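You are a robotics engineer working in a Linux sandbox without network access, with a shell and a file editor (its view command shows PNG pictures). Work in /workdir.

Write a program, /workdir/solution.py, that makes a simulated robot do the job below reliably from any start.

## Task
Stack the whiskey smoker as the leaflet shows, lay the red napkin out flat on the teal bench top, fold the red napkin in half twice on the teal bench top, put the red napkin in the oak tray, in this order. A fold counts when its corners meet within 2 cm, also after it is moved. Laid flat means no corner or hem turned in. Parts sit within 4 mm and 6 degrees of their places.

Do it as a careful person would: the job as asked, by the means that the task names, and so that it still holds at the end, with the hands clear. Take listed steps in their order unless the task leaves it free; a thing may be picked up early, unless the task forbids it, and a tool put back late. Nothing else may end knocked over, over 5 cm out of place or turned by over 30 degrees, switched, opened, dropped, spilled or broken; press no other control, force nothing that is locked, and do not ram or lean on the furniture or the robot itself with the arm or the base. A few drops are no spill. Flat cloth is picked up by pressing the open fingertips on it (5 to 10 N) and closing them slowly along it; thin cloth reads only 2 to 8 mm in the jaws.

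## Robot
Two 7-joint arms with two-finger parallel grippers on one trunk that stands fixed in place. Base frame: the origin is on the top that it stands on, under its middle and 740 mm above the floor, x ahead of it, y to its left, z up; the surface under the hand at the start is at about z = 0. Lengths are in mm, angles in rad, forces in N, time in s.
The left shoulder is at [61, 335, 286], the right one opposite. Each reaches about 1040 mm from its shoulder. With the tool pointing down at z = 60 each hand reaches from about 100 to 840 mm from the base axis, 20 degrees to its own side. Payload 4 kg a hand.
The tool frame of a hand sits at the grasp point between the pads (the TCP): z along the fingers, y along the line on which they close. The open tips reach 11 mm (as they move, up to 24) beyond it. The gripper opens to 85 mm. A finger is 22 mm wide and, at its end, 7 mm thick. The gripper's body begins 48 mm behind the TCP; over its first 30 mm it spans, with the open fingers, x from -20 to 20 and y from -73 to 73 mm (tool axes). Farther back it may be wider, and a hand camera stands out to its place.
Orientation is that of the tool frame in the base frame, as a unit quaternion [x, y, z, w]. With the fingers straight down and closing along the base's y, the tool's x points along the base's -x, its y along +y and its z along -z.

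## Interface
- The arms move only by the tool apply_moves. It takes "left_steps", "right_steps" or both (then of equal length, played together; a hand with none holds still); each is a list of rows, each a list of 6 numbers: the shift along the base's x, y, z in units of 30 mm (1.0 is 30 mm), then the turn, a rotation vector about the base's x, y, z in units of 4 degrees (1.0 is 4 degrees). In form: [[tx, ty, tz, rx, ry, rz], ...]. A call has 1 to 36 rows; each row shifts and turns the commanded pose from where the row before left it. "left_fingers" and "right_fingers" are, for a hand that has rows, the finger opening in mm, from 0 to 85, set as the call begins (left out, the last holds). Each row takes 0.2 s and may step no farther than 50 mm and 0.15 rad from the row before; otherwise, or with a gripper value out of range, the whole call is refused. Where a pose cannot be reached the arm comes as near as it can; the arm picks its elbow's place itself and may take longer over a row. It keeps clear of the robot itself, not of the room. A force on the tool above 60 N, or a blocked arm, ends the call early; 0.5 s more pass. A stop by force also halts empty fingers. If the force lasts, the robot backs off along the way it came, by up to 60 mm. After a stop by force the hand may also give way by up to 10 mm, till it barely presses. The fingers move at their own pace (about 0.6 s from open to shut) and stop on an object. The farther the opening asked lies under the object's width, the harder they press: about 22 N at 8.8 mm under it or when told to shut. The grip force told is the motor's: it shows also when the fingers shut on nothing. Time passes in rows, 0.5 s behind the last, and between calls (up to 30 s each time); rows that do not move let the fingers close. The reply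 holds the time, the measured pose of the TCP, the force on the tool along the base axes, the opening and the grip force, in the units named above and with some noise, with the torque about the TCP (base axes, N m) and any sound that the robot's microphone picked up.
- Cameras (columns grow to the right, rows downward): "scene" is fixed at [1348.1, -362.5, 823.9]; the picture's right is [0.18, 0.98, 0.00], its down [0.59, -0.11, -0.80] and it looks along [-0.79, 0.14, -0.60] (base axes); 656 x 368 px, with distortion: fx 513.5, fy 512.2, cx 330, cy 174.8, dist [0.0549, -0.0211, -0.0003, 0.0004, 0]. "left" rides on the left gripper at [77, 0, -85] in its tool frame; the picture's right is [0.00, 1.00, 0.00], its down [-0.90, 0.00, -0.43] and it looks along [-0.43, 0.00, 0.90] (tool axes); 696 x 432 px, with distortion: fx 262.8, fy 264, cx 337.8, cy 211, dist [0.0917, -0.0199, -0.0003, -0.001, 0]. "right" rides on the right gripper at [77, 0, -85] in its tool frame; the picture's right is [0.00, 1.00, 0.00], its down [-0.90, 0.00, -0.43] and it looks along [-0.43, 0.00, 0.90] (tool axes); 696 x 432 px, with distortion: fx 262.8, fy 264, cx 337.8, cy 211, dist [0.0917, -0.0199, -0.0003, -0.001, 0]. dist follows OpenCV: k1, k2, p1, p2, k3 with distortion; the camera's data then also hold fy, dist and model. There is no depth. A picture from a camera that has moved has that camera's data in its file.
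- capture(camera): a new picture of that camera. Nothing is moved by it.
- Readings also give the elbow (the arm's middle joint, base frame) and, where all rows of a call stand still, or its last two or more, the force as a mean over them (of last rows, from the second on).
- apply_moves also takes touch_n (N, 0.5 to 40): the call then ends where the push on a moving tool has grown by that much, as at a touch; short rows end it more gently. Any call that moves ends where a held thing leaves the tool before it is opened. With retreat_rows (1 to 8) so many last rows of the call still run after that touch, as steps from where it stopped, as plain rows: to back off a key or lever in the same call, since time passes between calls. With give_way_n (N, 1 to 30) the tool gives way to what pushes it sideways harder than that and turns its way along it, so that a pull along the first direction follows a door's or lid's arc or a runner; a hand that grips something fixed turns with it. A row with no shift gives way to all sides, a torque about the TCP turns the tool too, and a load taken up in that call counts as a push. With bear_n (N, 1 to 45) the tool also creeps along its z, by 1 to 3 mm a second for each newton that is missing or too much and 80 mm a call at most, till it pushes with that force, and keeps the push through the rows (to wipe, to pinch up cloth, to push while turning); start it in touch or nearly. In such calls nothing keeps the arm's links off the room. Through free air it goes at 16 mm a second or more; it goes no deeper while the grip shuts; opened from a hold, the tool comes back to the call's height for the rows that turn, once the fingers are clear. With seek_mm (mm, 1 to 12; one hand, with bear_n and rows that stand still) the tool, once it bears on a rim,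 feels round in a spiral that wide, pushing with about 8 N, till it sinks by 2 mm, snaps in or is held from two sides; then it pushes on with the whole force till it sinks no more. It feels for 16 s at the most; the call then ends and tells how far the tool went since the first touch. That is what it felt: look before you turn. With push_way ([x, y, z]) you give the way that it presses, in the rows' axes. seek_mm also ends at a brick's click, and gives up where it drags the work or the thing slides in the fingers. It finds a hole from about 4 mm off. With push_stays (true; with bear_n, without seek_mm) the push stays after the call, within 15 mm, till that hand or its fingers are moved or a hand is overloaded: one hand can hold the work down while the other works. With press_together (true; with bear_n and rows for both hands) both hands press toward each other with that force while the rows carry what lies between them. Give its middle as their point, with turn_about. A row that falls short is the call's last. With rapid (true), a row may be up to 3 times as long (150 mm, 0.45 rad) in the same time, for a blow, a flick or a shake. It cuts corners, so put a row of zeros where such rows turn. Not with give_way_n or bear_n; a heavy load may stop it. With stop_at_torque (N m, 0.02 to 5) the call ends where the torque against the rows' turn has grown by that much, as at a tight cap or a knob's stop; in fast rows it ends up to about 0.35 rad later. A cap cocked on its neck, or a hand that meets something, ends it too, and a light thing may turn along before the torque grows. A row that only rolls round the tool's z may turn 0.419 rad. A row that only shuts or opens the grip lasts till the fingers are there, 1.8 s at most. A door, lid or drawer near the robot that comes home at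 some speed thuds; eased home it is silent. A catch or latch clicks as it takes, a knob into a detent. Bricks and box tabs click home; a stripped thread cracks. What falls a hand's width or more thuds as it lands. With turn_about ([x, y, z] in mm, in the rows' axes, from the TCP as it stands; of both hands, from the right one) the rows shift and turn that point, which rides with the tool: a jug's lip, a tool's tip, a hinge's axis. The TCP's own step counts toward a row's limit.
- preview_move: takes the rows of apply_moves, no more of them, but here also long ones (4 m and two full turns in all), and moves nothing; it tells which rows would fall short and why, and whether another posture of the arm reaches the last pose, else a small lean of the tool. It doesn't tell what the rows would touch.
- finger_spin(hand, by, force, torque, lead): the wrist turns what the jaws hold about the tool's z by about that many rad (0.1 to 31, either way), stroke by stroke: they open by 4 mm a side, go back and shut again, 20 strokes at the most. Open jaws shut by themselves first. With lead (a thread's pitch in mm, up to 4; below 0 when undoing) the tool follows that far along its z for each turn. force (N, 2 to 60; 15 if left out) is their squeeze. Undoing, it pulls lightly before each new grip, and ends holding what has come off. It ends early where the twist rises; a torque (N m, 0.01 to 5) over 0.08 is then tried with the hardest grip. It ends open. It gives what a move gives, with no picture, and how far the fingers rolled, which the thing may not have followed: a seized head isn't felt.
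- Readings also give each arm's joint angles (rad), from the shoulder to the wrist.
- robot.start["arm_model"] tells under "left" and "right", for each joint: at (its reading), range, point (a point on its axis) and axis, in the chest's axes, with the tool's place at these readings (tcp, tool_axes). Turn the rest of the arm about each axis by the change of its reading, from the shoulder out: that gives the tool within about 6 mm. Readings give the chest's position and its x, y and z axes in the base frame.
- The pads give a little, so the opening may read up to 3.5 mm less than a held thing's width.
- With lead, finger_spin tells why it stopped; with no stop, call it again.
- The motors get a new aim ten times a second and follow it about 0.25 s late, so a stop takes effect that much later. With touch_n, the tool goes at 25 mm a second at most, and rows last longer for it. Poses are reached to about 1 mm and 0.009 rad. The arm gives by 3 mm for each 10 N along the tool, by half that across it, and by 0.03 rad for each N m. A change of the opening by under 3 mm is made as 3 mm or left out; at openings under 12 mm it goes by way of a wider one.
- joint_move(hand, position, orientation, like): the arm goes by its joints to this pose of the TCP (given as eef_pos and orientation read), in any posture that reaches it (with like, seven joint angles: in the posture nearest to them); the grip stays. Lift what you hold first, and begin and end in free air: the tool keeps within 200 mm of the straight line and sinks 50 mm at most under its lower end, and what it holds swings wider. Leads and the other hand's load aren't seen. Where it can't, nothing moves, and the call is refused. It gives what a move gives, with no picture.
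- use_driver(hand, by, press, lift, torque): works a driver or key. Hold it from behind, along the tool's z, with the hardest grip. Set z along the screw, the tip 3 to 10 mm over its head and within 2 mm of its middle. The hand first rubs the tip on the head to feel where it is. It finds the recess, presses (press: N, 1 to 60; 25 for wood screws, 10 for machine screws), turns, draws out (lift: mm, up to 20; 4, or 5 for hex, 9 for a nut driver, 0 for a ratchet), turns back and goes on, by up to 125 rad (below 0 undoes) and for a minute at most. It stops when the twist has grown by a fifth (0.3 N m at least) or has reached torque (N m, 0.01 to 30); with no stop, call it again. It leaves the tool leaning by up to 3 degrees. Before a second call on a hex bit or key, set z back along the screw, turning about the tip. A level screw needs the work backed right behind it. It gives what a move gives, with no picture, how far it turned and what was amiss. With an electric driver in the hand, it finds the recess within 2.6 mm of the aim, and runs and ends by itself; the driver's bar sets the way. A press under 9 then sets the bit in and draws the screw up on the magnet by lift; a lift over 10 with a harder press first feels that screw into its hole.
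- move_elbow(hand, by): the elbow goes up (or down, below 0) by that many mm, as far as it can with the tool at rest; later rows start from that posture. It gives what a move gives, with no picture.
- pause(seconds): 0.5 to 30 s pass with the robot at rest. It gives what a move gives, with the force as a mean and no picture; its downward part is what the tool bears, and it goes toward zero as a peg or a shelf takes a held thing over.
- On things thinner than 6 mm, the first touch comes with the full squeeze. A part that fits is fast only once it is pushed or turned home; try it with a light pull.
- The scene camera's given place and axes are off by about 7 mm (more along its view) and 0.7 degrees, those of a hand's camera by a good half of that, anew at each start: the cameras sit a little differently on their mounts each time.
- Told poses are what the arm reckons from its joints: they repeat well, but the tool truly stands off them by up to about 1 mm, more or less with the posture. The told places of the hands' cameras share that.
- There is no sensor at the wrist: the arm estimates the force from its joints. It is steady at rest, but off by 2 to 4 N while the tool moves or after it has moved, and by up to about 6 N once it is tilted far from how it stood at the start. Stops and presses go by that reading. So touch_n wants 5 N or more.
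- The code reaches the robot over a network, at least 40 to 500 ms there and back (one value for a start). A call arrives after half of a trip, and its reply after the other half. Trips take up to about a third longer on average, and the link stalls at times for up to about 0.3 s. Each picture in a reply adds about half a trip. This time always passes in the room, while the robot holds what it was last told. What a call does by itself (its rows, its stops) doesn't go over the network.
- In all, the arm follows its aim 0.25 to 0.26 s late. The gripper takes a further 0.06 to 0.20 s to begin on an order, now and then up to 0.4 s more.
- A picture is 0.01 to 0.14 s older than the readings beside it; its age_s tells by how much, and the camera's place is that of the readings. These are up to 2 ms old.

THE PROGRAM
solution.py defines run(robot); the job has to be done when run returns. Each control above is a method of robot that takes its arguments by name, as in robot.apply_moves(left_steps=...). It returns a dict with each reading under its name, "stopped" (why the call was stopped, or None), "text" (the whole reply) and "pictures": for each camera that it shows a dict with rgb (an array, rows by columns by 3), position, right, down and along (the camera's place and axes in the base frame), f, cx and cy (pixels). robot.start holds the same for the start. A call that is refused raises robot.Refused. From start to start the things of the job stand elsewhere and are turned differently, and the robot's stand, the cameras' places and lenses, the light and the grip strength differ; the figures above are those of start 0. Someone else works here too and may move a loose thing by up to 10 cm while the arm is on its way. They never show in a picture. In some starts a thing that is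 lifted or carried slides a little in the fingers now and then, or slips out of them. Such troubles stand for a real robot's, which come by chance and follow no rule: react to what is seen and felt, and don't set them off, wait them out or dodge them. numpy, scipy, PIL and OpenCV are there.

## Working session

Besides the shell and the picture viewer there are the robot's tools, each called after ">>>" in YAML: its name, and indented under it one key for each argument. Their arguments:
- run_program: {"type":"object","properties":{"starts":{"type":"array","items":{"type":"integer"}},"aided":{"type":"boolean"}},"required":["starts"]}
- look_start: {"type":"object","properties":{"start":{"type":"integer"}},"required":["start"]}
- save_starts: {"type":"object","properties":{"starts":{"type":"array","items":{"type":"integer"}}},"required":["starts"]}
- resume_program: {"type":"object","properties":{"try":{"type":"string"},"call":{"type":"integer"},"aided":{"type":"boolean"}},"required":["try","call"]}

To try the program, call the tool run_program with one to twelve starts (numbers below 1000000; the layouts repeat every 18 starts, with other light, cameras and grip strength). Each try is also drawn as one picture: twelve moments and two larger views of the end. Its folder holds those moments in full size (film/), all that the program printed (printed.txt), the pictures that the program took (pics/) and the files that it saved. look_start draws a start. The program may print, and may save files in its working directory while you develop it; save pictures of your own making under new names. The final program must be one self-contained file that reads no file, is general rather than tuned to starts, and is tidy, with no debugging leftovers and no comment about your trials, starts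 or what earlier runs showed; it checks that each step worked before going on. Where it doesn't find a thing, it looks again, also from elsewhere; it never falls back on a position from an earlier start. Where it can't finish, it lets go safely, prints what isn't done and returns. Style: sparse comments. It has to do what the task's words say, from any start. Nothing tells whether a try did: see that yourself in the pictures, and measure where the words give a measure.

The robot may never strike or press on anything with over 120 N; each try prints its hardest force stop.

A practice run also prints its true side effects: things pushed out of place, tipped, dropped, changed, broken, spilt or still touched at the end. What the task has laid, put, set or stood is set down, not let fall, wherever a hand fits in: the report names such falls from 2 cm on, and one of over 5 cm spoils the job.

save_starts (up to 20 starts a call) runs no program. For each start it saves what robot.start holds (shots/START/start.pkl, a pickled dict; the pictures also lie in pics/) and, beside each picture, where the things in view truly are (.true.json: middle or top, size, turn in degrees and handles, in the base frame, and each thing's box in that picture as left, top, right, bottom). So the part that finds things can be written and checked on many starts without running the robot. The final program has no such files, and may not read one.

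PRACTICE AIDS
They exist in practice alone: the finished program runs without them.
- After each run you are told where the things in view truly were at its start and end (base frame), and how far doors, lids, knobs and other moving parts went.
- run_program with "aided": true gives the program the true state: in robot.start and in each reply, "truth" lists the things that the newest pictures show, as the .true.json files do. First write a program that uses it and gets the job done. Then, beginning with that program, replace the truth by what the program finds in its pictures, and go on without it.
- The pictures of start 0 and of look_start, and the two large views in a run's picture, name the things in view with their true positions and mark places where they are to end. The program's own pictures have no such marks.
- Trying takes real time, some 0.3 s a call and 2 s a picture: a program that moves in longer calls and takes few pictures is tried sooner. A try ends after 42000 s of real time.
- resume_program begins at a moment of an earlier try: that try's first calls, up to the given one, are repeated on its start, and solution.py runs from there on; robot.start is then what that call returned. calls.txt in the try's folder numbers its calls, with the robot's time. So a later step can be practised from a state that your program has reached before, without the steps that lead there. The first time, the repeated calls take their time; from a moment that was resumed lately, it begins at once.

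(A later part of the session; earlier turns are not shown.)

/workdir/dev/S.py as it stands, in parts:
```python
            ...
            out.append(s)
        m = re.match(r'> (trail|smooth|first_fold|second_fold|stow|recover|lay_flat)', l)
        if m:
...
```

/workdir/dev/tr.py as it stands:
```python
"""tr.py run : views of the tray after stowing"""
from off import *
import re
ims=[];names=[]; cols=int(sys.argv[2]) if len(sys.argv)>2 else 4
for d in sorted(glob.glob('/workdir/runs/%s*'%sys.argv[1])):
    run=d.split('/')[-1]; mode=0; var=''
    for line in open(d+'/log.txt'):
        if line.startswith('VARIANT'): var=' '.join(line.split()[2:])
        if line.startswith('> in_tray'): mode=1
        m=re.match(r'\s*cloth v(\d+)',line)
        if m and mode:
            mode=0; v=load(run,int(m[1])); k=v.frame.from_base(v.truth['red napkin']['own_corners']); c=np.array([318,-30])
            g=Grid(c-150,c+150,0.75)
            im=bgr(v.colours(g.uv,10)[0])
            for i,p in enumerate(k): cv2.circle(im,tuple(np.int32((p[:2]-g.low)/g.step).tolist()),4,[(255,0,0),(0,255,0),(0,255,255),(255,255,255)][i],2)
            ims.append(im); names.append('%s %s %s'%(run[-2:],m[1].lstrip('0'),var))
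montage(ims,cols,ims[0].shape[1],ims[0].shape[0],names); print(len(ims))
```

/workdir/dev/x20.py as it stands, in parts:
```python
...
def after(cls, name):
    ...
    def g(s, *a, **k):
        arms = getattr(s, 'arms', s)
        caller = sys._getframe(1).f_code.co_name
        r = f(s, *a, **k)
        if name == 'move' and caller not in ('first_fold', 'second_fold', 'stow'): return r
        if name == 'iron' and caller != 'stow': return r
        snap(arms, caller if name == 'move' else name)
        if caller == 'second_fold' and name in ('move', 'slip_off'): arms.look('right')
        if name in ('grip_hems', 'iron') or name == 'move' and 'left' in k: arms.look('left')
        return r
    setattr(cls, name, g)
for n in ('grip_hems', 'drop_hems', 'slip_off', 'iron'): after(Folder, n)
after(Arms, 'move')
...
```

>>> run_program:
  starts: [66,67,68,69,70,71,72,73,74,75,76,77]
  aided: true

```text
start 66: the program ran to its end; ended at 408 s after 251 calls; force stops 0; side effects: none; picture: runs/050_start66/film.png
truly, at the start (base frame, mm): slate coaster middle [605.0, -236.0, 9.0], turned 110.0 degrees; tasting glass middle [753.0, -362.0, 33.0], turned 113.0 degrees; smoker chimney middle [635.0, -419.0, 18.0], turned 140.0 degrees; chip basket middle [549.0, -339.0, 12.0], turned 147.0 degrees; smoker lid middle [468.0, -308.0, 16.0], turned 145.0 degrees; red napkin middle [398.0, -69.0, 21.0], its own corners [[453.0, -134.0, 1.0], [340.0, -124.0, 1.0], [337.0, 47.0, 1.0], [497.0, -27.0, 1.0]], 31% lying open; teal bench top top [318.0, -177.0, 0.0], turned 135.0 degrees; tray top [173.0, 152.0, 6.0], turned 135.0 degrees; leaflet middle [406.0, -470.0, 133.0], turned 140.0 degrees
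truly, at the end (base frame, mm): slate coaster middle [654.0, -283.0, 9.0], turned 107.0 degrees; tasting glass middle [654.0, -282.0, 44.0], turned 123.0 degrees; smoker chimney middle [653.0, -283.0, 87.0], turned 154.0 degrees; smoker lid middle [654.0, -283.0, 121.0], turned 146.0 degrees; red napkin middle [159.0, 146.0, 9.0], its own corners [[56.0, 132.0, 18.0], [54.0, 133.0, 12.0], [48.0, 140.0, 7.0], [45.0, 147.0, 7.0]], 26% lying open; teal bench top top [318.0, -177.0, 0.0], turned 135.0 degrees; tray top [173.0, 152.0, 6.0], turned 135.0 degrees; oak tray middle [173.0, 152.0, 13.0], turned 135.0 degrees; leaflet middle [406.0, -470.0, 133.0], turned 140.0 degrees
1 22

start 67: the program ran to its end; ended at 412 s after 212 calls; force stops 0; side effects: none; picture: runs/050_start67/film.png
truly, at the start (base frame, mm): slate coaster middle [654.0, -209.0, 9.0], turned 117.0 degrees; tasting glass middle [738.0, -324.0, 33.0], turned 132.0 degrees; smoker chimney middle [623.0, -433.0, 18.0], turned 155.0 degrees; chip basket middle [585.0, -316.0, 12.0], turned 120.0 degrees; smoker lid middle [493.0, -397.0, 16.0], turned 163.0 degrees; red napkin middle [398.0, -69.0, 21.0], its own corners [[453.0, -134.0, 1.0], [340.0, -124.0, 1.0], [337.0, 47.0, 1.0], [497.0, -27.0, 1.0]], 31% lying open; teal bench top top [318.0, -177.0, 0.0], turned 135.0 degrees; tray top [173.0, 152.0, 6.0], turned 135.0 degrees; leaflet middle [433.0, -565.0, 133.0], turned 130.0 degrees
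truly, at the end (base frame, mm): slate coaster middle [692.0, -242.0, 9.0], turned 121.0 degrees; tasting glass middle [692.0, -242.0, 44.0], turned 148.0 degrees; smoker chimney middle [692.0, -241.0, 87.0], turned 173.0 degrees; smoker lid middle [692.0, -242.0, 121.0], turned 178.0 degrees; red napkin middle [159.0, 151.0, 9.0], its own corners [[49.0, 145.0, 13.0], [46.0, 150.0, 7.0], [47.0, 150.0, 9.0], [50.0, 150.0, 13.0]], 26% lying open; teal bench top top [318.0, -177.0, 0.0], turned 135.0 degrees; tray top [173.0, 152.0, 6.0], turned 135.0 degrees; oak tray middle [173.0, 152.0, 13.0], turned 135.0 degrees; leaflet middle [433.0, -565.0, 133.0], turned 130.0 degrees
1 8

start 68: the program ran to its end; ended at 319 s after 204 calls; force stops 0; side effects: none; picture: runs/050_start68/film.png
truly, at the start (base frame, mm): slate coaster middle [576.0, -206.0, 9.0], turned 142.0 degrees; tasting glass middle [658.0, -335.0, 33.0], turned 131.0 degrees; smoker chimney middle [486.0, -413.0, 18.0], turned 116.0 degrees; chip basket middle [397.0, -351.0, 12.0], turned 155.0 degrees; smoker lid middle [453.0, -259.0, 16.0], turned 112.0 degrees; red napkin middle [398.0, -69.0, 21.0], its own corners [[453.0, -134.0, 1.0], [340.0, -124.0, 1.0], [337.0, 47.0, 1.0], [497.0, -27.0, 1.0]], 31% lying open; teal bench top top [318.0, -177.0, 0.0], turned 135.0 degrees; leaflet middle [396.0, -550.0, 133.0], turned 135.0 degrees; oak tray middle [173.0, 152.0, 13.0], turned 135.0 degrees
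truly, at the end (base frame, mm): slate coaster middle [651.0, -283.0, 9.0], turned 140.0 degrees; tasting glass middle [650.0, -282.0, 44.0], turned 142.0 degrees; smoker chimney middle [651.0, -282.0, 87.0], turned 132.0 degrees; smoker lid middle [650.0, -283.0, 121.0], turned 107.0 degrees; red napkin middle [155.0, 146.0, 9.0], its own corners [[46.0, 145.0, 13.0], [43.0, 145.0, 7.0], [45.0, 145.0, 8.0], [48.0, 148.0, 12.0]], 25% lying open; teal bench top top [318.0, -177.0, 0.0], turned 135.0 degrees; tray top [173.0, 152.0, 6.0], turned 135.0 degrees; oak tray middle [173.0, 152.0, 13.0], turned 135.0 degrees; leaflet middle [396.0, -550.0, 133.0], turned 135.0 degrees
1 8

start 69: the program ran to its end; ended at 368 s after 214 calls; force stops 0; side effects: none; picture: runs/050_start69/film.png
truly, at the start (base frame, mm): slate coaster middle [668.0, -196.0, 9.0], turned 152.0 degrees; tasting glass middle [774.0, -303.0, 33.0], turned 160.0 degrees; smoker chimney middle [633.0, -416.0, 18.0], turned 112.0 degrees; chip basket middle [593.0, -317.0, 12.0], turned 100.0 degrees; smoker lid middle [483.0, -258.0, 16.0], turned 136.0 degrees; red napkin middle [398.0, -69.0, 21.0], its own corners [[453.0, -134.0, 1.0], [340.0, -124.0, 1.0], [337.0, 47.0, 1.0], [497.0, -27.0, 1.0]], 31% lying open; teal bench top top [318.0, -177.0, 0.0], turned 135.0 degrees; tray top [173.0, 152.0, 6.0], turned 135.0 degrees; leaflet middle [425.0, -526.0, 133.0], turned 154.0 degrees
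truly, at the end (base frame, mm): slate coaster middle [704.0, -233.0, 9.0], turned 149.0 degrees; tasting glass middle [704.0, -232.0, 44.0], turned 167.0 degrees; smoker chimney middle [705.0, -231.0, 87.0], turned 129.0 degrees; smoker lid middle [705.0, -231.0, 121.0], turned 135.0 degrees; red napkin middle [165.0, 148.0, 9.0], its own corners [[56.0, 136.0, 18.0], [72.0, 138.0, 7.0], [57.0, 135.0, 9.0], [56.0, 137.0, 14.0]], 26% lying open; teal bench top top [318.0, -177.0, 0.0], turned 135.0 degrees; tray top [173.0, 152.0, 6.0], turned 135.0 degrees; oak tray middle [173.0, 152.0, 13.0], turned 135.0 degrees; leaflet middle [425.0, -526.0, 133.0], turned 154.0 degrees
1 20

start 70: the program ran to its end; ended at 381 s after 198 calls; force stops 0; side effects: none; picture: runs/050_start70/film.png
truly, at the start (base frame, mm): slate coaster middle [662.0, -182.0, 9.0], turned 110.0 degrees; tasting glass middle [762.0, -348.0, 33.0], turned 119.0 degrees; smoker chimney middle [638.0, -471.0, 18.0], turned 158.0 degrees; chip basket middle [429.0, -332.0, 12.0], turned 121.0 degrees; smoker lid middle [466.0, -236.0, 16.0], turned 144.0 degrees; red napkin middle [398.0, -69.0, 21.0], its own corners [[453.0, -134.0, 1.0], [340.0, -124.0, 1.0], [337.0, 47.0, 1.0], [497.0, -27.0, 1.0]], 31% lying open; teal bench top top [318.0, -177.0, 0.0], turned 135.0 degrees; tray top [173.0, 152.0, 6.0], turned 135.0 degrees; leaflet middle [401.0, -543.0, 133.0], turned 144.0 degrees
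truly, at the end (base frame, mm): slate coaster middle [711.0, -226.0, 9.0], turned 110.0 degrees; tasting glass middle [711.0, -225.0, 44.0], turned 133.0 degrees; smoker chimney middle [712.0, -225.0, 87.0], turned -180.0 degrees; smoker lid middle [712.0, -225.0, 121.0], turned 144.0 degrees; red napkin middle [158.0, 152.0, 9.0], its own corners [[48.0, 145.0, 13.0], [46.0, 151.0, 7.0], [48.0, 151.0, 8.0], [47.0, 150.0, 12.0]], 26% lying open; teal bench top top [318.0, -177.0, 0.0], turned 135.0 degrees; tray top [173.0, 152.0, 6.0], turned 135.0 degrees; oak tray middle [173.0, 152.0, 13.0], turned 135.0 degrees; leaflet middle [401.0, -543.0, 133.0], turned 144.0 degrees
1 9

start 71: the program ran to its end; ended at 142 s after 78 calls; force stops 0; side effects: none; picture: runs/050_start71/film.png
truly, at the start (base frame, mm): slate coaster middle [623.0, -128.0, 9.0], turned 158.0 degrees; tasting glass middle [736.0, -229.0, 33.0], turned 124.0 degrees; smoker chimney middle [683.0, -404.0, 18.0], turned 156.0 degrees; chip basket middle [641.0, -323.0, 12.0], turned 97.0 degrees; smoker lid middle [551.0, -269.0, 16.0], turned 104.0 degrees; red napkin middle [398.0, -69.0, 21.0], its own corners [[453.0, -134.0, 1.0], [340.0, -124.0, 1.0], [337.0, 47.0, 1.0], [497.0, -27.0, 1.0]], 31% lying open; teal bench top top [318.0, -177.0, 0.0], turned 135.0 degrees; tray top [173.0, 152.0, 6.0], turned 135.0 degrees; leaflet middle [413.0, -463.0, 133.0], turned 128.0 degrees; oak tray middle [173.0, 152.0, 13.0], turned 135.0 degrees
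truly, at the end (base frame, mm): slate coaster middle [714.0, -221.0, 9.0], turned 154.0 degrees; tasting glass middle [713.0, -220.0, 44.0], turned 131.0 degrees; smoker chimney middle [622.0, -284.0, 28.0], turned 135.0 degrees; chip basket middle [630.0, -323.0, 12.0], turned 103.0 degrees; smoker lid middle [551.0, -269.0, 16.0], turned 104.0 degrees; red napkin middle [398.0, -69.0, 21.0], its own corners [[453.0, -134.0, 1.0], [340.0, -124.0, 1.0], [337.0, 47.0, 1.0], [497.0, -27.0, 1.0]], 31% lying open; teal bench top top [318.0, -177.0, 0.0], turned 135.0 degrees; tray top [173.0, 152.0, 6.0], turned 135.0 degrees; leaflet middle [413.0, -463.0, 133.0], turned 128.0 degrees; oak tray middle [173.0, 152.0, 13.0], turned 135.0 degrees
**k)
  File "solution.py", line 715, in search
    raise Failed(f'the {part.name} was not found')
<run_path>.Failed: the smoker chimney was not found

start 72: the program ran to its end; ended at 400 s after 229 calls; force stops 0; side effects: none; picture: runs/050_start72/film.png
truly, at the start (base frame, mm): slate coaster middle [655.0, -147.0, 9.0], turned 132.0 degrees; tasting glass middle [657.0, -323.0, 33.0], turned 142.0 degrees; smoker chimney middle [587.0, -459.0, 18.0], turned 145.0 degrees; chip basket middle [500.0, -401.0, 12.0], turned 111.0 degrees; smoker lid middle [518.0, -288.0, 16.0], turned 101.0 degrees; red napkin middle [398.0, -69.0, 21.0], its own corners [[453.0, -134.0, 1.0], [340.0, -124.0, 1.0], [337.0, 47.0, 1.0], [497.0, -27.0, 1.0]], 31% lying open; teal bench top top [318.0, -177.0, 0.0], turned 135.0 degrees; tray top [173.0, 152.0, 6.0], turned 135.0 degrees; leaflet middle [433.0, -564.0, 133.0], turned 133.0 degrees
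truly, at the end (base frame, mm): slate coaster middle [721.0, -215.0, 9.0], turned 134.0 degrees; tasting glass middle [721.0, -215.0, 44.0], turned 162.0 degrees; smoker chimney middle [721.0, -214.0, 87.0], turned 156.0 degrees; smoker lid middle [720.0, -215.0, 121.0], turned 105.0 degrees; red napkin middle [156.0, 139.0, 9.0], its own corners [[46.0, 141.0, 12.0], [46.0, 138.0, 7.0], [45.0, 135.0, 8.0], [49.0, 139.0, 12.0]], 26% lying open; teal bench top top [318.0, -177.0, 0.0], turned 135.0 degrees; tray top [173.0, 152.0, 6.0], turned 135.0 degrees; oak tray middle [173.0, 152.0, 13.0], turned 135.0 degrees; leaflet middle [433.0, -564.0, 133.0], turned 133.0 degrees
1 7

start 73: the program ran to its end; ended at 393 s after 224 calls; force stops 0; side effects: none; picture: runs/050_start73/film.png
truly, at the start (base frame, mm): slate coaster middle [656.0, -227.0, 9.0], turned 155.0 degrees; tasting glass middle [729.0, -394.0, 33.0], turned 121.0 degrees; smoker chimney middle [650.0, -440.0, 18.0], turned 133.0 degrees; chip basket middle [570.0, -326.0, 12.0], turned 152.0 degrees; smoker lid middle [516.0, -246.0, 16.0], turned 134.0 degrees; red napkin middle [398.0, -69.0, 21.0], its own corners [[453.0, -134.0, 1.0], [340.0, -124.0, 1.0], [337.0, 47.0, 1.0], [497.0, -27.0, 1.0]], 31% lying open; teal bench top top [318.0, -177.0, 0.0], turned 135.0 degrees; leaflet middle [406.0, -484.0, 133.0], turned 150.0 degrees
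truly, at the end (base frame, mm): slate coaster middle [679.0, -254.0, 9.0], turned 154.0 degrees; tasting glass middle [679.0, -253.0, 44.0], turned 136.0 degrees; smoker chimney middle [680.0, -254.0, 87.0], turned 145.0 degrees; smoker lid middle [679.0, -253.0, 121.0], turned 131.0 degrees; red napkin middle [425.0, -63.0, 1.0], its own corners [[426.0, -292.0, 8.0], [199.0, -74.0, 9.0], [419.0, 167.0, 1.0], [649.0, -60.0, 7.0]], 99% lying open; teal bench top top [318.0, -177.0, 0.0], turned 135.0 degrees; tray top [173.0, 152.0, 6.0], turned 135.0 degrees; oak tray middle [173.0, 152.0, 13.0], turned 135.0 degrees; leaflet middle [406.0, -484.0, 133.0], turned 150.0 degrees
0 dev time limit

start 74: the program ran to its end; ended at 390 s after 215 calls; force stops 0; side effects: none; picture: runs/050_start74/film.png
truly, at the start (base frame, mm): slate coaster middle [586.0, -248.0, 9.0], turned 144.0 degrees; tasting glass middle [740.0, -219.0, 33.0], turned 102.0 degrees; smoker chimney middle [705.0, -340.0, 18.0], turned 163.0 degrees; chip basket middle [564.0, -416.0, 12.0], turned 151.0 degrees; smoker lid middle [467.0, -295.0, 16.0], turned 140.0 degrees; red napkin middle [398.0, -69.0, 21.0], its own corners [[453.0, -134.0, 1.0], [340.0, -124.0, 1.0], [337.0, 47.0, 1.0], [497.0, -27.0, 1.0]], 31% lying open; teal bench top top [318.0, -177.0, 0.0], turned 135.0 degrees; leaflet middle [442.0, -504.0, 133.0], turned 134.0 degrees
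truly, at the end (base frame, mm): slate coaster middle [600.0, -326.0, 9.0], turned 143.0 degrees; tasting glass middle [600.0, -325.0, 44.0], turned 100.0 degrees; smoker chimney middle [600.0, -325.0, 87.0], turned 165.0 degrees; smoker lid middle [599.0, -325.0, 121.0], turned 105.0 degrees; red napkin middle [156.0, 148.0, 13.0], its own corners [[39.0, 158.0, 13.0], [52.0, 136.0, 7.0], [51.0, 137.0, 7.0], [60.0, 155.0, 8.0]], 23% lying open; teal bench top top [318.0, -177.0, 0.0], turned 135.0 degrees; tray top [173.0, 152.0, 6.0], turned 135.0 degrees; oak tray middle [173.0, 152.0, 13.0], turned 135.0 degrees; leaflet middle [442.0, -504.0, 133.0], turned 134.0 degrees
1 26

start 75: the program ran to its end; ended at 312 s after 204 calls; force stops 0; side effects: none; picture: runs/050_start75/film.png
truly, at the start (base frame, mm): slate coaster middle [594.0, -215.0, 9.0], turned 125.0 degrees; tasting glass middle [728.0, -304.0, 33.0], turned 160.0 degrees; smoker chimney middle [594.0, -460.0, 18.0], turned 141.0 degrees; chip basket middle [562.0, -324.0, 12.0], turned 134.0 degrees; smoker lid middle [469.0, -297.0, 16.0], turned 124.0 degrees; red napkin middle [398.0, -69.0, 21.0], its own corners [[453.0, -134.0, 1.0], [340.0, -124.0, 1.0], [337.0, 47.0, 1.0], [497.0, -27.0, 1.0]], 31% lying open; teal bench top top [318.0, -177.0, 0.0], turned 135.0 degrees; tray top [173.0, 152.0, 6.0], turned 135.0 degrees; leaflet middle [454.0, -549.0, 133.0], turned 138.0 degrees
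truly, at the end (base frame, mm): slate coaster middle [668.0, -265.0, 9.0], turned 123.0 degrees; tasting glass middle [668.0, -264.0, 44.0], turned 171.0 degrees; smoker chimney middle [668.0, -264.0, 87.0], turned 161.0 degrees; smoker lid middle [668.0, -263.0, 121.0], turned 125.0 degrees; red napkin middle [153.0, 153.0, 10.0], its own corners [[52.0, 149.0, 7.0], [47.0, 146.0, 8.0], [55.0, 162.0, 19.0], [44.0, 136.0, 7.0]], 25% lying open; teal bench top top [318.0, -177.0, 0.0], turned 135.0 degrees; tray top [173.0, 152.0, 6.0], turned 135.0 degrees; oak tray middle [173.0, 152.0, 13.0], turned 135.0 degrees; leaflet middle [454.0, -549.0, 133.0], turned 138.0 degrees
1 31

start 76: the program ran to its end; ended at 401 s after 214 calls; force stops 0; side effects: none; picture: runs/050_start76/film.png
truly, at the start (base frame, mm): slate coaster middle [608.0, -103.0, 9.0], turned 152.0 degrees; tasting glass middle [677.0, -320.0, 33.0], turned 103.0 degrees; smoker chimney middle [632.0, -406.0, 18.0], turned 133.0 degrees; chip basket middle [544.0, -330.0, 12.0], turned 156.0 degrees; smoker lid middle [520.0, -261.0, 16.0], turned 128.0 degrees; red napkin middle [398.0, -69.0, 21.0], its own corners [[453.0, -134.0, 1.0], [340.0, -124.0, 1.0], [337.0, 47.0, 1.0], [497.0, -27.0, 1.0]], 31% lying open; teal bench top top [318.0, -177.0, 0.0], turned 135.0 degrees; tray top [173.0, 152.0, 6.0], turned 135.0 degrees; leaflet middle [463.0, -500.0, 133.0], turned 138.0 degrees; oak tray middle [173.0, 152.0, 13.0], turned 135.0 degrees
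truly, at the end (base frame, mm): slate coaster middle [719.0, -214.0, 9.0], turned 149.0 degrees; tasting glass middle [718.0, -214.0, 44.0], turned 120.0 degrees; smoker chimney middle [718.0, -213.0, 87.0], turned 150.0 degrees; smoker lid middle [718.0, -213.0, 121.0], turned 129.0 degrees; red napkin middle [357.0, -46.0, 15.0], its own corners [[350.0, -91.0, 1.0], [421.0, -26.0, 8.0], [491.0, 23.0, 1.0], [449.0, -91.0, 10.0]], 29% lying open; teal bench top top [318.0, -177.0, 0.0], turned 135.0 degrees; tray top [173.0, 152.0, 6.0], turned 135.0 degrees; oak tray middle [173.0, 152.0, 13.0], turned 135.0 degrees; leaflet middle [463.0, -500.0, 133.0], turned 138.0 degrees
0 dev time limit

start 77: the program ran to its end; ended at 411 s after 269 calls; force stops 0; side effects: none; picture: runs/050_start77/film.png
truly, at the start (base frame, mm): slate coaster middle [605.0, -286.0, 9.0], turned 135.0 degrees; tasting glass middle [713.0, -185.0, 33.0], turned 155.0 degrees; smoker chimney middle [722.0, -340.0, 18.0], turned 115.0 degrees; chip basket middle [506.0, -394.0, 12.0], turned 141.0 degrees; smoker lid middle [399.0, -268.0, 16.0], turned 101.0 degrees; red napkin middle [398.0, -69.0, 21.0], its own corners [[453.0, -134.0, 1.0], [340.0, -124.0, 1.0], [337.0, 47.0, 1.0], [497.0, -27.0, 1.0]], 31% lying open; teal bench top top [318.0, -177.0, 0.0], turned 135.0 degrees; tray top [173.0, 152.0, 6.0], turned 135.0 degrees; leaflet middle [446.0, -565.0, 133.0], turned 136.0 degrees
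truly, at the end (base frame, mm): slate coaster middle [600.0, -325.0, 9.0], turned 137.0 degrees; tasting glass middle [601.0, -326.0, 44.0], turned 150.0 degrees; smoker chimney middle [602.0, -326.0, 87.0], turned 116.0 degrees; smoker lid middle [602.0, -326.0, 121.0], turned 91.0 degrees; red napkin middle [159.0, 151.0, 9.0], its own corners [[49.0, 150.0, 10.0], [48.0, 149.0, 9.0], [50.0, 137.0, 14.0], [52.0, 152.0, 10.0]], 25% lying open; teal bench top top [318.0, -177.0, 0.0], turned 135.0 degrees; tray top [173.0, 152.0, 6.0], turned 135.0 degrees; oak tray middle [173.0, 152.0, 13.0], turned 135.0 degrees; leaflet middle [446.0, -565.0, 133.0], turned 136.0 degrees
1 16
```

```bash
cd /workdir/dev && python3 S.py 050 && for d in ../runs/050*; do echo ${d: -2} $(grep 'VARIANT\|^RES\|^ #.*w[0-9]\.[0-9] g3' $d/log.txt | grep 'VARIANT\|^RES' | sed 's/RES \([a-z_]*\) .*max \([0-9]*\).*/\1:\2/; s/first_fold/F1/; s/second_fold/F2/; s/grip_hems/g/; s/slip_off/so/; s/drop_hems/dh/; s/VARIANT/|V/' | tr '\n' ' '); done
```

```text
050s66 S130 | v25:31 v28:87 v31:86 v34:92 v37:97 smooth v38:97 [0 10] F1 F2 v42:51(335) stow v52:26(14) v59:26(21) =True@408 end 408
050s67 S161 | v25:31 v28:97 v31:98 smooth v32:98 [1 10] F1 F2 v36:51(331) stow v46:27(11) v55:26(8) =True@411 end 411
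050s68 S126 | v25:31 v28:95 v31:98 smooth v32:98 [0 13] F1 F2 v36:51(328) stow v46:27(17) v53:25(8) =True@319 end 319
050s69 S143 | v25:31 v28:97 v32:98 smooth v33:98 [1 13] F1 !slip#158 F2 v37:49(327) stow v47:26(21) v56:26(19) =True@367 end 367
050s70 S160 | v25:31 v28:97 v31:100 [0 10] F1 F2 v35:51(331) stow v45:27(10) v52:26(8) =True@379 end 379
050s71 !slip#55 Traceback (most recent call la@141 end 141
050s72 !slip#66 S179 | v31:31 v34:98 v37:97 smooth v38:98 [1 13] F1 F2 v42:50(327) stow v52:25(16) v61:26(7) =True@399 end 399
050s73 S155 | v25:31 v28:97 !slip#134 v31:92 v34:100 [0 10] F1 =False@290 | v35:96 v38:99 v41:99 smooth FAILED dev time limit@393 end 393
050s74 S150 | v25:31 v28:98 v32:99 smooth v33:99 [1 13] F1 F2 v37:50(328) stow v47:25(16) v56:23(25) =True@389 end 389
050s75 S128 | v25:31 v28:94 v31:98 [1 10] F1 F2 v35:52(336) stow v45:25(20) v54:25(30) =True@311 end 311
050s76 S156 | v25:31 v28:99 v31:98 [0 10] F1 F2 v35:51(330) stow v45:25(19) v52:22(21)x =False@365 | v53:22 v54:22 trail FAILED dev time limit@401 end 401
050s77 S120 | v25:31 v28:97 !slip#128 v31:64 !slip#147 v34:38 v37:78 v40:97 smooth v41:97 [1 13] F1 F2 v45:49(331) stow v55:26(13) v64:25(15) =True@411 end 411
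66 |V 3 0 10 F1:335 so:335 g:333 F2:18 so:19 dh:14 g:15 stow:12 stow:22 end:22
67 |V 14 1 10 F1:331 so:331 g:330 F2:16 so:17 dh:11 g:12 stow:9 stow:10 iron:8 end:8
68 |V 13 0 13 F1:328 so:328 g:329 F2:21 so:27 dh:17 g:8 stow:13 stow:8 end:8
69 |V 8 1 13 F1:327 so:327 g:327 F2:28 so:29 dh:21 g:19 stow:20 stow:21 iron:20 end:20
70 |V 11 0 10 F1:331 so:331 g:332 F2:15 so:16 dh:11 g:10 stow:8 stow:9 end:9
71
72 |V 12 1 13 F1:328 so:328 g:328 F2:25 so:26 dh:17 g:17 stow:23 stow:8 iron:7 end:7
73 |V 11 0 10
74 |V 0 1 13 F1:328 so:328 g:328 F2:20 so:21 dh:16 g:18 stow:18 stow:19 iron:26 end:26
75 |V 14 1 10 F1:337 so:336 g:335 F2:16 so:16 dh:20 g:27 stow:25 stow:32 iron:31 end:31
76 |V 11 0 10 F1:330 so:330 g:331 F2:24 so:25 dh:20 g:25 stow:21 stow:22
77 |V 12 1 13 F1:332 so:331 g:330 F2:14 so:14 dh:13 g:11 stow:12 stow:16 iron:16 end:16
```

```bash
cd /workdir/dev && python3 sq.py 050 2 4 && cp ../view/a.png ../view/b.png && python3 tr.py 050 4
```

```text
10
10
```

View /workdir/view/b.png

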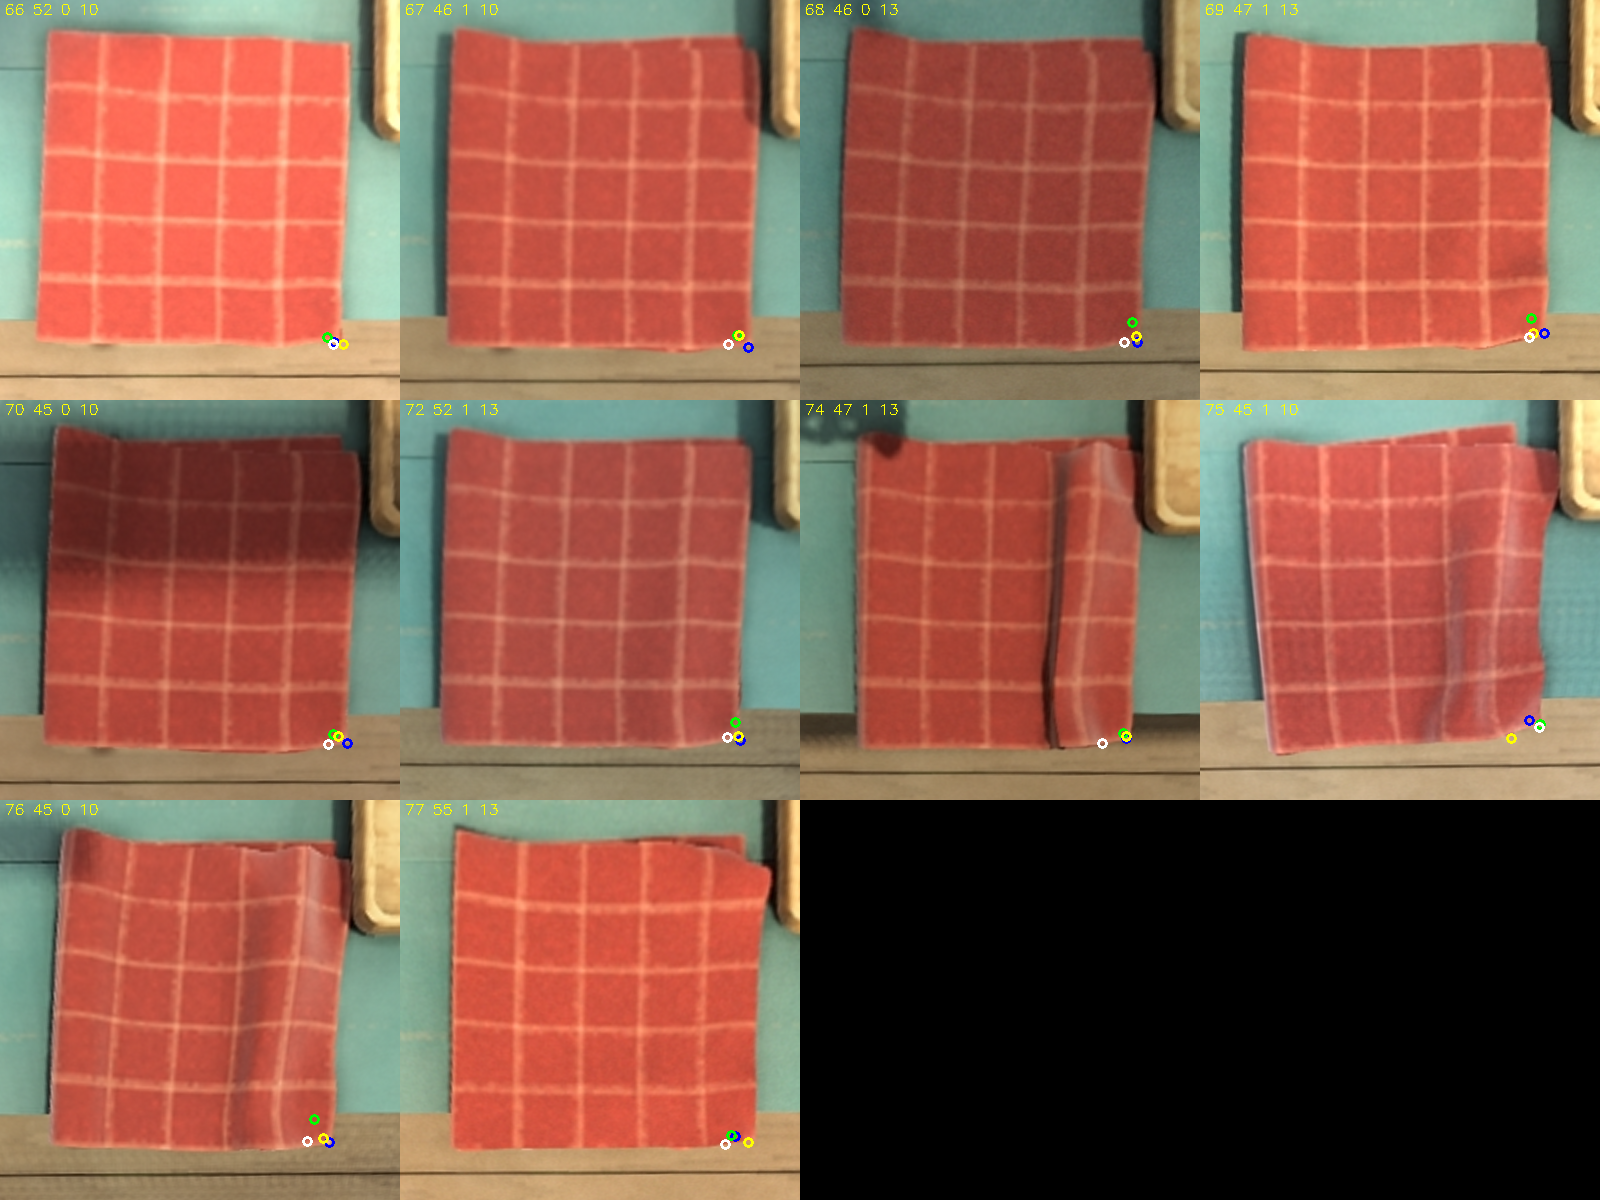

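View /workdir/view/a.png

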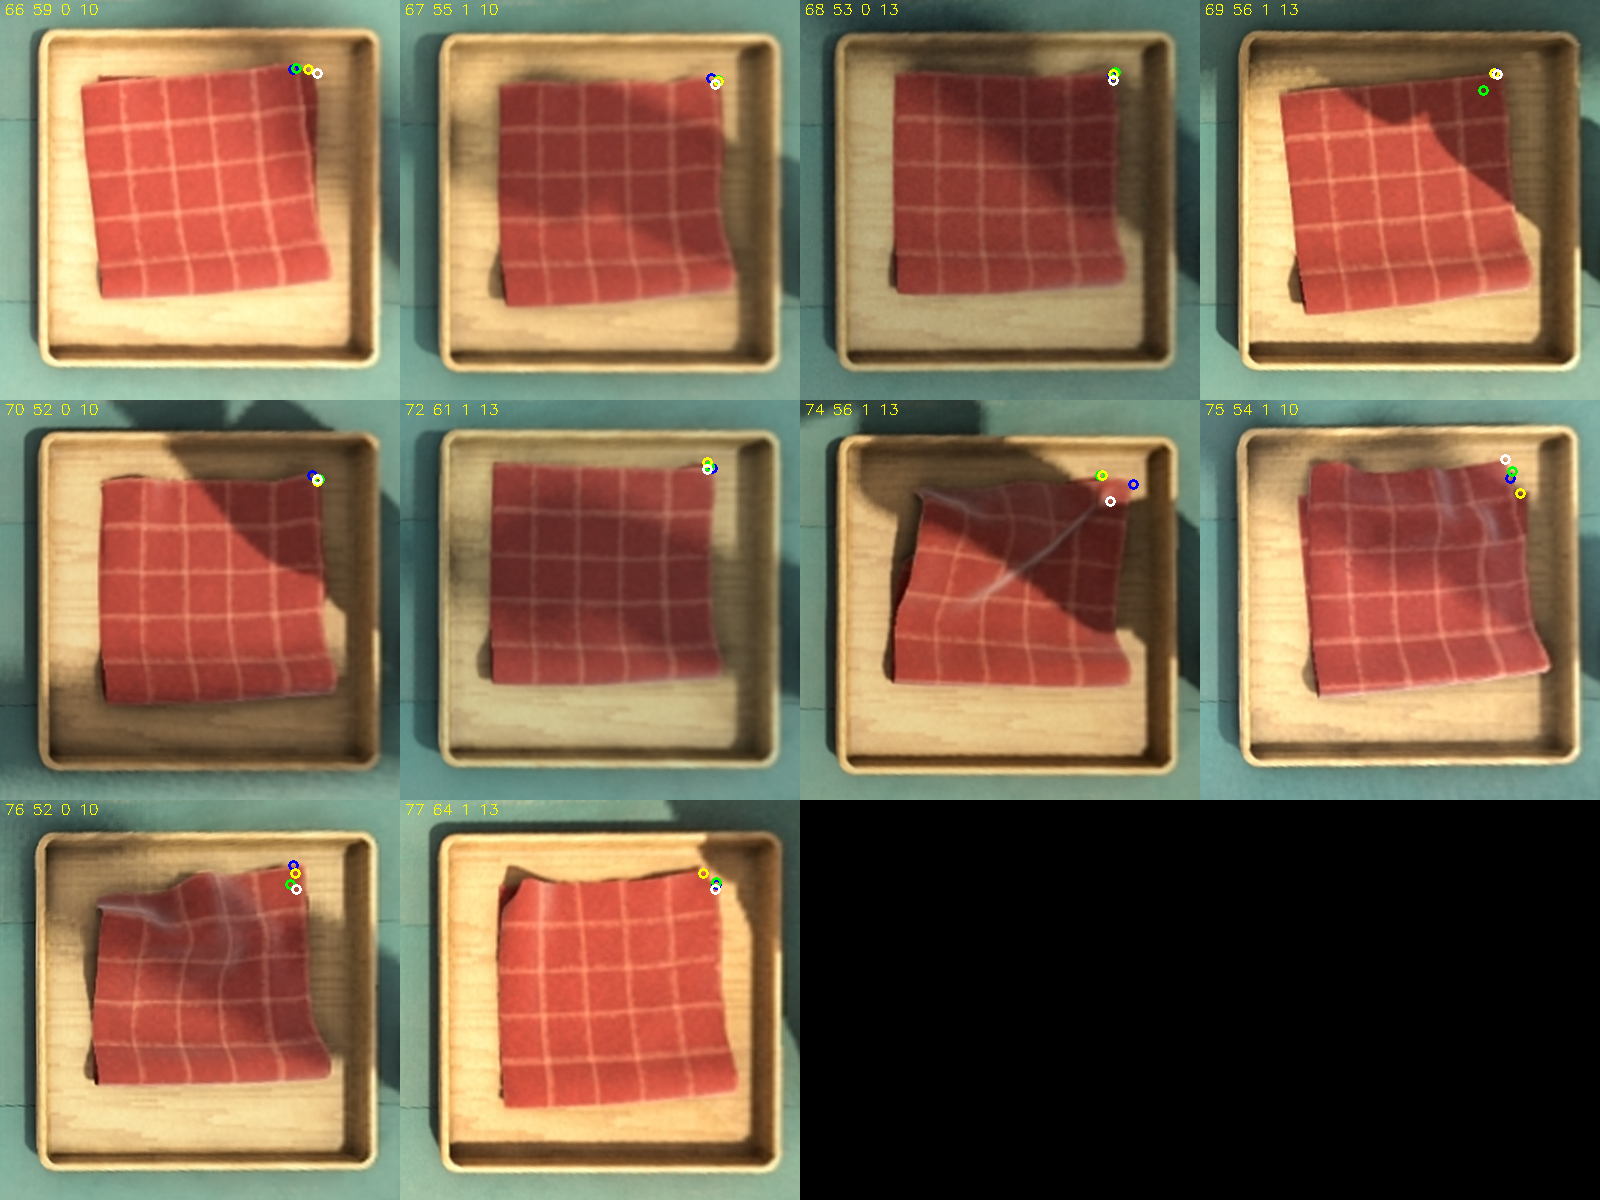

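```bash
cd /workdir/runs && for s in 66 69 68 72 74 75 76; do echo == $s; grep '^RES\|^> second\|^< grip\|^box \[\(332\|168\), 168' 050_start$s/log.txt | sed 's/ top .*max/ m/; s/ s [0-9]*$//; s/\.0//g; s/, /,/g' | cut -c1-130 | grep -v 'first_fold\|slip_off\|second_fold \[-\|end'; done
```

```text
== 66
box [332,168,20] None
box [168,168,20] None
box [332,168,20] None
box [168,168,20] None
box [332,168,20] None
box [168,168,20] None
box [332,168,20] None
box [168,168,20] None
box [332,168,26] [([179,34],2),([178,198],1),([-153,198],1),([-150,31],9)]
RES grip_hems [[-151,199,1],[-147,198,7],[182,198,13],[177,199,-5]] m 333
< grip_hems [-132.9,197.3]
RES second_fold [[177,196,17],[169,197,7],[181,200,4],[175,203,0]] m 18
RES drop_hems [[176,200,9],[172,198,4],[181,201,1],[175,201,-5]] m 14
box [168,168,26] [([184,34],3),([176,203],4),([12,199],1),([18,28],2)]
RES grip_hems [[174,197,19],[172,198,7],[181,202,7],[174,202,7]] m 15
< grip_hems [148.2,193.8]
RES stow [[371,-128,25],[372,-124,24],[379,-130,23],[382,-124,30]] m 12
RES stow [[388,-128,18],[390,-128,12],[399,-128,7],[406,-125,7]] m 22
box [168,168,26] [([408,-136],13),([413,30],1),([245,44],2),([227,-121],7)]
== 69
box [332,168,20] None
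box [168,168,20] None
box [332,168,20] None
box [168,168,20] None
box [332,168,26] [([181,39],3),([180,201],4),([-153,204],11),([-151,38],10)]
RES grip_hems [[-150,202,5],[176,193,-14],[177,200,-5],[-145,205,8]] m 327
< grip_hems [-132.7,197.3]
RES second_fold [[182,198,9],[176,193,-14],[177,202,-5],[171,202,12]] m 28
RES drop_hems [[183,202,4],[176,193,-14],[177,202,-4],[175,204,-2]] m 21
box [168,168,26] [([190,40],7),([184,209],8),([15,211],3),([16,39],2)]
RES grip_hems [[183,203,9],[170,190,2],[181,201,7],[178,203,8]] m 19
< grip_hems [155.9,193.8]
RES stow [[371,-125,31],[376,-113,16],[373,-123,27],[371,-121,31]] m 20
RES stow [[386,-124,26],[386,-114,7],[388,-124,18],[388,-122,22]] m 21
RES iron [[390,-125,18],[381,-112,7],[389,-125,9],[391,-124,14]] m 20
box [168,168,26] [([397,-127],3),([414,35],1),([244,57],5),([227,-112],4)]
== 68
box [332,168,20] None
box [168,168,20] None
box [332,168,20] None
box [168,168,20] None
box [332,168,26] [([183,37],4),([183,203],6),([-151,202],6),([-149,37],1)]
RES grip_hems [[-148,203,6],[181,202,-7],[181,203,-2],[-145,203,7]] m 329
< grip_hems [-131.5,197.3]
RES second_fold [[181,203,11],[181,202,-7],[181,203,-2],[172,205,12]] m 21
RES drop_hems [[181,210,0],[179,198,-13],[181,206,-3],[174,210,-1]] m 17
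box [168,168,26] [([199,40],13),([182,214],6),([17,211],3),([22,40],1)]
RES grip_hems [[182,209,12],[181,205,8],[182,205,9],[175,209,10]] m 8
< grip_hems [153.6,193.8]
RES stow [[367,-124,35],[378,-123,30],[368,-124,31],[367,-118,35]] m 13
RES stow [[403,-123,13],[405,-126,7],[403,-124,8],[403,-120,12]] m 8
box [168,168,26] [([407,-123],4),([408,33],1),([238,42],5),([238,-129],5)]
== 72
box [332,168,20] None
box [168,168,20] None
box [332,168,20] None
box [168,168,20] None
box [332,168,26] [([181,37],3),([178,199],7),([-155,201],7),([-152,35],11)]
RES grip_hems [[-151,203,7],[176,196,-13],[176,201,-9],[-149,203,8]] m 328
< grip_hems [-135.4,197.3]
RES second_fold [[178,202,10],[176,197,-13],[177,203,-8],[170,203,11]] m 25
RES drop_hems [[179,205,0],[176,196,-13],[178,203,-7],[172,204,0]] m 17
box [168,168,26] [([189,37],8),([177,210],6),([12,207],3),([17,37],2)]
RES grip_hems [[180,207,11],[174,203,-4],[180,205,7],[174,205,9]] m 17
< grip_hems [149,193.8]
RES stow [[365,-130,32],[386,-121,26],[373,-133,30],[371,-126,31]] m 23
RES stow [[399,-130,15],[400,-130,7],[399,-133,8],[398,-127,13]] m 8
RES iron [[402,-128,12],[400,-130,7],[399,-133,8],[399,-128,12]] m 7
box [168,168,26] [([402,-128],1),([407,28],1),([235,34],5),([238,-134],3)]
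== 74
box [332,168,20] None
box [168,168,20] None
box [332,168,20] None
box [168,168,20] None
box [332,168,26] [([182,36],3),([183,203],4),([-152,205],9),([-147,38],1)]
RES grip_hems [[-149,201,4],[179,202,-5],[176,202,-2],[-147,204,6]] m 328
< grip_hems [-132.1,197.3]
RES second_fold [[183,199,11],[186,203,-5],[186,202,-1],[176,202,13]] m 20
RES drop_hems [[187,206,0],[186,203,-7],[187,204,0],[174,209,3]] m 16
box [168,168,26] [([201,38],10),([188,210],5),([39,211],2),([39,40],1)]
RES grip_hems [[189,205,18],[186,204,6],[188,202,6],[174,209,10]] m 18
< grip_hems [160.4,193.8]
RES stow [[366,-124,33],[372,-121,29],[372,-121,30],[369,-106,37]] m 18
RES stow [[394,-125,17],[393,-124,7],[392,-123,8],[396,-106,13]] m 19
RES iron [[418,-117,13],[394,-123,7],[395,-123,7],[401,-104,8]] m 26
box [168,168,26] [([418,-121],4),([407,36],1),([234,33],5),([268,-111],4)]
== 75
box [332,168,20] None
box [168,168,20] None
box [332,168,20] None
box [168,168,20] None
box [332,168,26] [([181,34],3),([178,200],1),([-157,202],6),([-157,44],5)]
RES grip_hems [[172,198,-2],[179,203,0],[-155,203,6],[-156,201,5]] m 335
< grip_hems [-137.1,197.3]
RES second_fold [[180,198,-2],[187,202,0],[174,200,10],[182,198,9]] m 16
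RES drop_hems [[180,198,-3],[187,200,-2],[170,208,6],[186,203,-3]] m 20
box [168,168,26] [([204,33],19),([188,207],7),([37,216],1),([22,47],2)]
RES grip_hems [[180,198,5],[187,200,8],[170,209,9],[196,201,10]] m 27
< grip_hems [160.3,193.8]
RES stow [[373,-121,25],[371,-128,28],[371,-111,35],[369,-136,27]] m 25
RES stow [[401,-121,7],[402,-126,8],[407,-109,19],[393,-136,7]] m 32
RES iron [[401,-121,7],[402,-126,8],[408,-110,19],[397,-136,7]] m 31
box [168,168,26] [([410,-133],12),([426,23],1),([254,43],4),([239,-136],14)]
== 76
box [332,168,20] None
box [168,168,20] None
box [332,168,20] None
box [168,168,20] None
box [332,168,26] [([179,36],2),([181,200],5),([-154,201],4),([-153,33],4)]
RES grip_hems [[-154,202,1],[176,199,-7],[177,202,-3],[-151,201,6]] m 331
< grip_hems [-134.4,197.3]
RES second_fold [[185,199,9],[176,194,-12],[180,204,-6],[175,201,11]] m 24
RES drop_hems [[184,206,-1],[176,194,-12],[180,204,-7],[172,206,3]] m 20
box [168,168,26] [([204,40],13),([185,209],4),([29,207],2),([37,38],0)]
RES grip_hems [[187,208,11],[171,192,2],[180,206,8],[170,208,9]] m 25
< grip_hems [157.2,193.8]
RES stow [[369,-128,31],[374,-114,17],[372,-123,28],[371,-112,31]] m 21
RES stow [[388,-131,23],[386,-117,7],[390,-125,18],[391,-113,19]] m 22
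box [168,168,26] None
```

```bash
cd /workdir/runs && grep -A22 '^FLAT' 050_start73/log.txt | cut -c1-190; grep -B3 -A4 'left the' 050_start69/log.txt | cut -c1-190;  grep -B4 -A12 'left the' 050_start71/log.txt | cut -c1-190; grep -B3 -A3 'left the' 050_start72/log.txt | cut -c1-190
```

```text
FLAT call 163
VARIANT 11 0 10
> first_fold
 #164 t283 l(143.5 -33.5 58.4 h93 p-0 r-0 s0) w45.2 g0 Fz2 r(-163.6 -15.4 60.8 h92 p0 r0 s0) w45.2 g0 Fz-0  
 #165 t284 l(145.0 -33.5 26.5 h93 p-0 r-0 s0) w45.2 g0 Fz3  
 #166 t286 l(144.4 -33.3 24.6 h93 p0 r-0 s0) w45.2 g0 Fz2 {'bear_n': 8} 
 #167 t287 r(-164.0 -15.4 25.4 h92 p-0 r0 s0) w45.2 g0 Fz-0  
 #168 t288 r(-164.3 -14.6 23.4 h92 p-0 r-0 s0) w45.6 g1 Fz8 {'bear_n': 8} 
 #169 t289 l(144.7 -33.2 27.8 h93 p0 r-0 s0) w4.8 g0 Fz-1 r(-165.2 -14.6 26.0 h92 p-0 r-0 s0) w4.1 g4 Fz4  
 #170 t290 l(144.7 -33.2 28.8 h93 p0 r-0 s0) w0.0 g24 Fz-2 r(-164.9 -13.7 26.0 h92 p0 r-0 s0) w3.2 g3 Fz4  
RUN False
> release
 #171 t292 r(-164.8 -13.8 26.1 h92 p-0 r-0 s0) w31.6 g0 Fz-1  
 #172 t294 r(-164.3 -15.4 107.7 h92 p0 r-0 s0) w31.6 g0 Fz-1  
> lay_flat True
> overview
 #173 t298 l(266.0 69.2 299.4 h90 p0 r0 s0) w85.2 g0 Fz-1 r(0.1 -59.4 429.8 h180 p10 r-0 s0) w84.8 g0 Fz-1  
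 #174 t299 l(265.9 69.3 299.3 h90 p0 r-0 s0) w85.2 g0 Fz-1  
   J [[0.6, -0.1, 0.0, 2.0, 0.0, 1.3, 0.2]] was [0.6, -0.1, 0.0, 2.0, 0.0, 1.3, 0.2]
 #175 t300 r(-0.1 -59.4 429.6 h180 p10 r-0 s0) w84.8 g0 Fz-1  
   J [[0.2, 0.1, -0.4, 1.4, 0.0, 1.5, 0.1]] was [0.2, 0.1, -0.4, 1.4, 0.0, 1.5, 0.1]
  look right v035 overview
  cloth v035 area 0.98 whole 1 (125 -198 f5.6) (142 -185 f5.3) (159 137 f1.0) (-170 136 f2.3) (-185 -165 f1.8)
 #155 t263 r(-176.2 -16.8 25.8 h89 p-0 r-0 s0) w45.1 g0 Fz2  
 #156 t264 r(-176.6 -16.5 23.3 h89 p-0 r-0 s0) w45.1 g0 Fz2 {'bear_n': 8} 
 #157 t265 l(127.5 -7.8 25.6 h89 p0 r0 s0) w2.6 g9 Fz-0 r(-176.4 -16.7 25.9 h89 p-0 r0 s0) w4.8 g0 Fz1  
 #158 t266 l(127.1 -7.9 26.7 h89 p0 r0 s0) w1.9 g27 Fz-0 r(-176.5 -16.9 27.3 h89 p-0 r0 s0) w1.9 g27 Fz0  in row 2 (right hand): the held thing left the tool; the comma
 #159 t273 l(164.7 42.1 29.6 h90 p0 r-30 s0) w1.9 g26 Fz0 r(-141.0 42.5 29.8 h90 p-0 r-30 s0) w1.9 g27 Fz2  
RES first_fold [[-149, 198, -11], [177, 196, -13], [178, 201, -3], [-145, 201, -7]] top 22.0 max 327 s 34
  look left v035 g
 #162 t275 l(164.7 42.2 29.4 h90 p0 r-30 s0) w17.9 g0 Fz0  
 #52 t95 r(-435.7 -63.5 40.8 h129 p0 r0 s0) w64.0 g0 Fz1 {'touch_n': 9} 
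 #53 t96 r(-435.8 -63.4 41.1 h129 p0 r0 s0) w64.0 g0 Fz2  
 #54 t98 r(-435.9 -63.5 41.1 h129 p0 r0 s0) w40.8 g34 Fz2  
< pick 
 #55 t100 r(-376.2 20.6 131.0 h138 p0 r0 s0) w30.0 g0 Fz0  in row 6 (right hand): the held thing left the tool; the comma
> search
 #56 t102 r(-385.3 -103.5 300.0 h129 p8 r-0 s0) w84.8 g0 Fz2  
  look right v018 search
> measure_top 0.0
 #58 t105 r(-327.9 87.2 150.6 h145 p-0 r0 s0) w84.8 g0 Fz1  
  look right v019 measure_top
< measure_top [-326.7, 87.7]
> pick
 #60 t108 r(-310.3 -13.1 101.6 h201 p0 r0 s0) w64.0 g0 Fz1  
  look right v020 sight
 #62 t110 r(-307.7 -10.4 68.8 h201 p0 r0 s0) w64.0 g0 Fz2  
 #63 t112 r(-307.5 -11.1 40.7 h201 p-0 r0 s0) w64.0 g0 Fz2 {'touch_n': 9} 
 #64 t108 r(-483.4 -211.0 40.3 h144 p0 r-0 s0) w64.0 g0 Fz-0  
 #65 t110 r(-483.8 -211.4 40.6 h144 p0 r-0 s0) w40.8 g42 Fz-1  
< pick 
 #66 t112 r(-395.6 -38.3 129.9 h145 p-0 r0 s0) w30.1 g0 Fz-1  in row 8 (right hand): the held thing left the tool; the comma
> search
 #67 t115 r(-455.4 -222.1 299.8 h114 p8 r-0 s0) w85.1 g0 Fz1  
  look right v021 search
```

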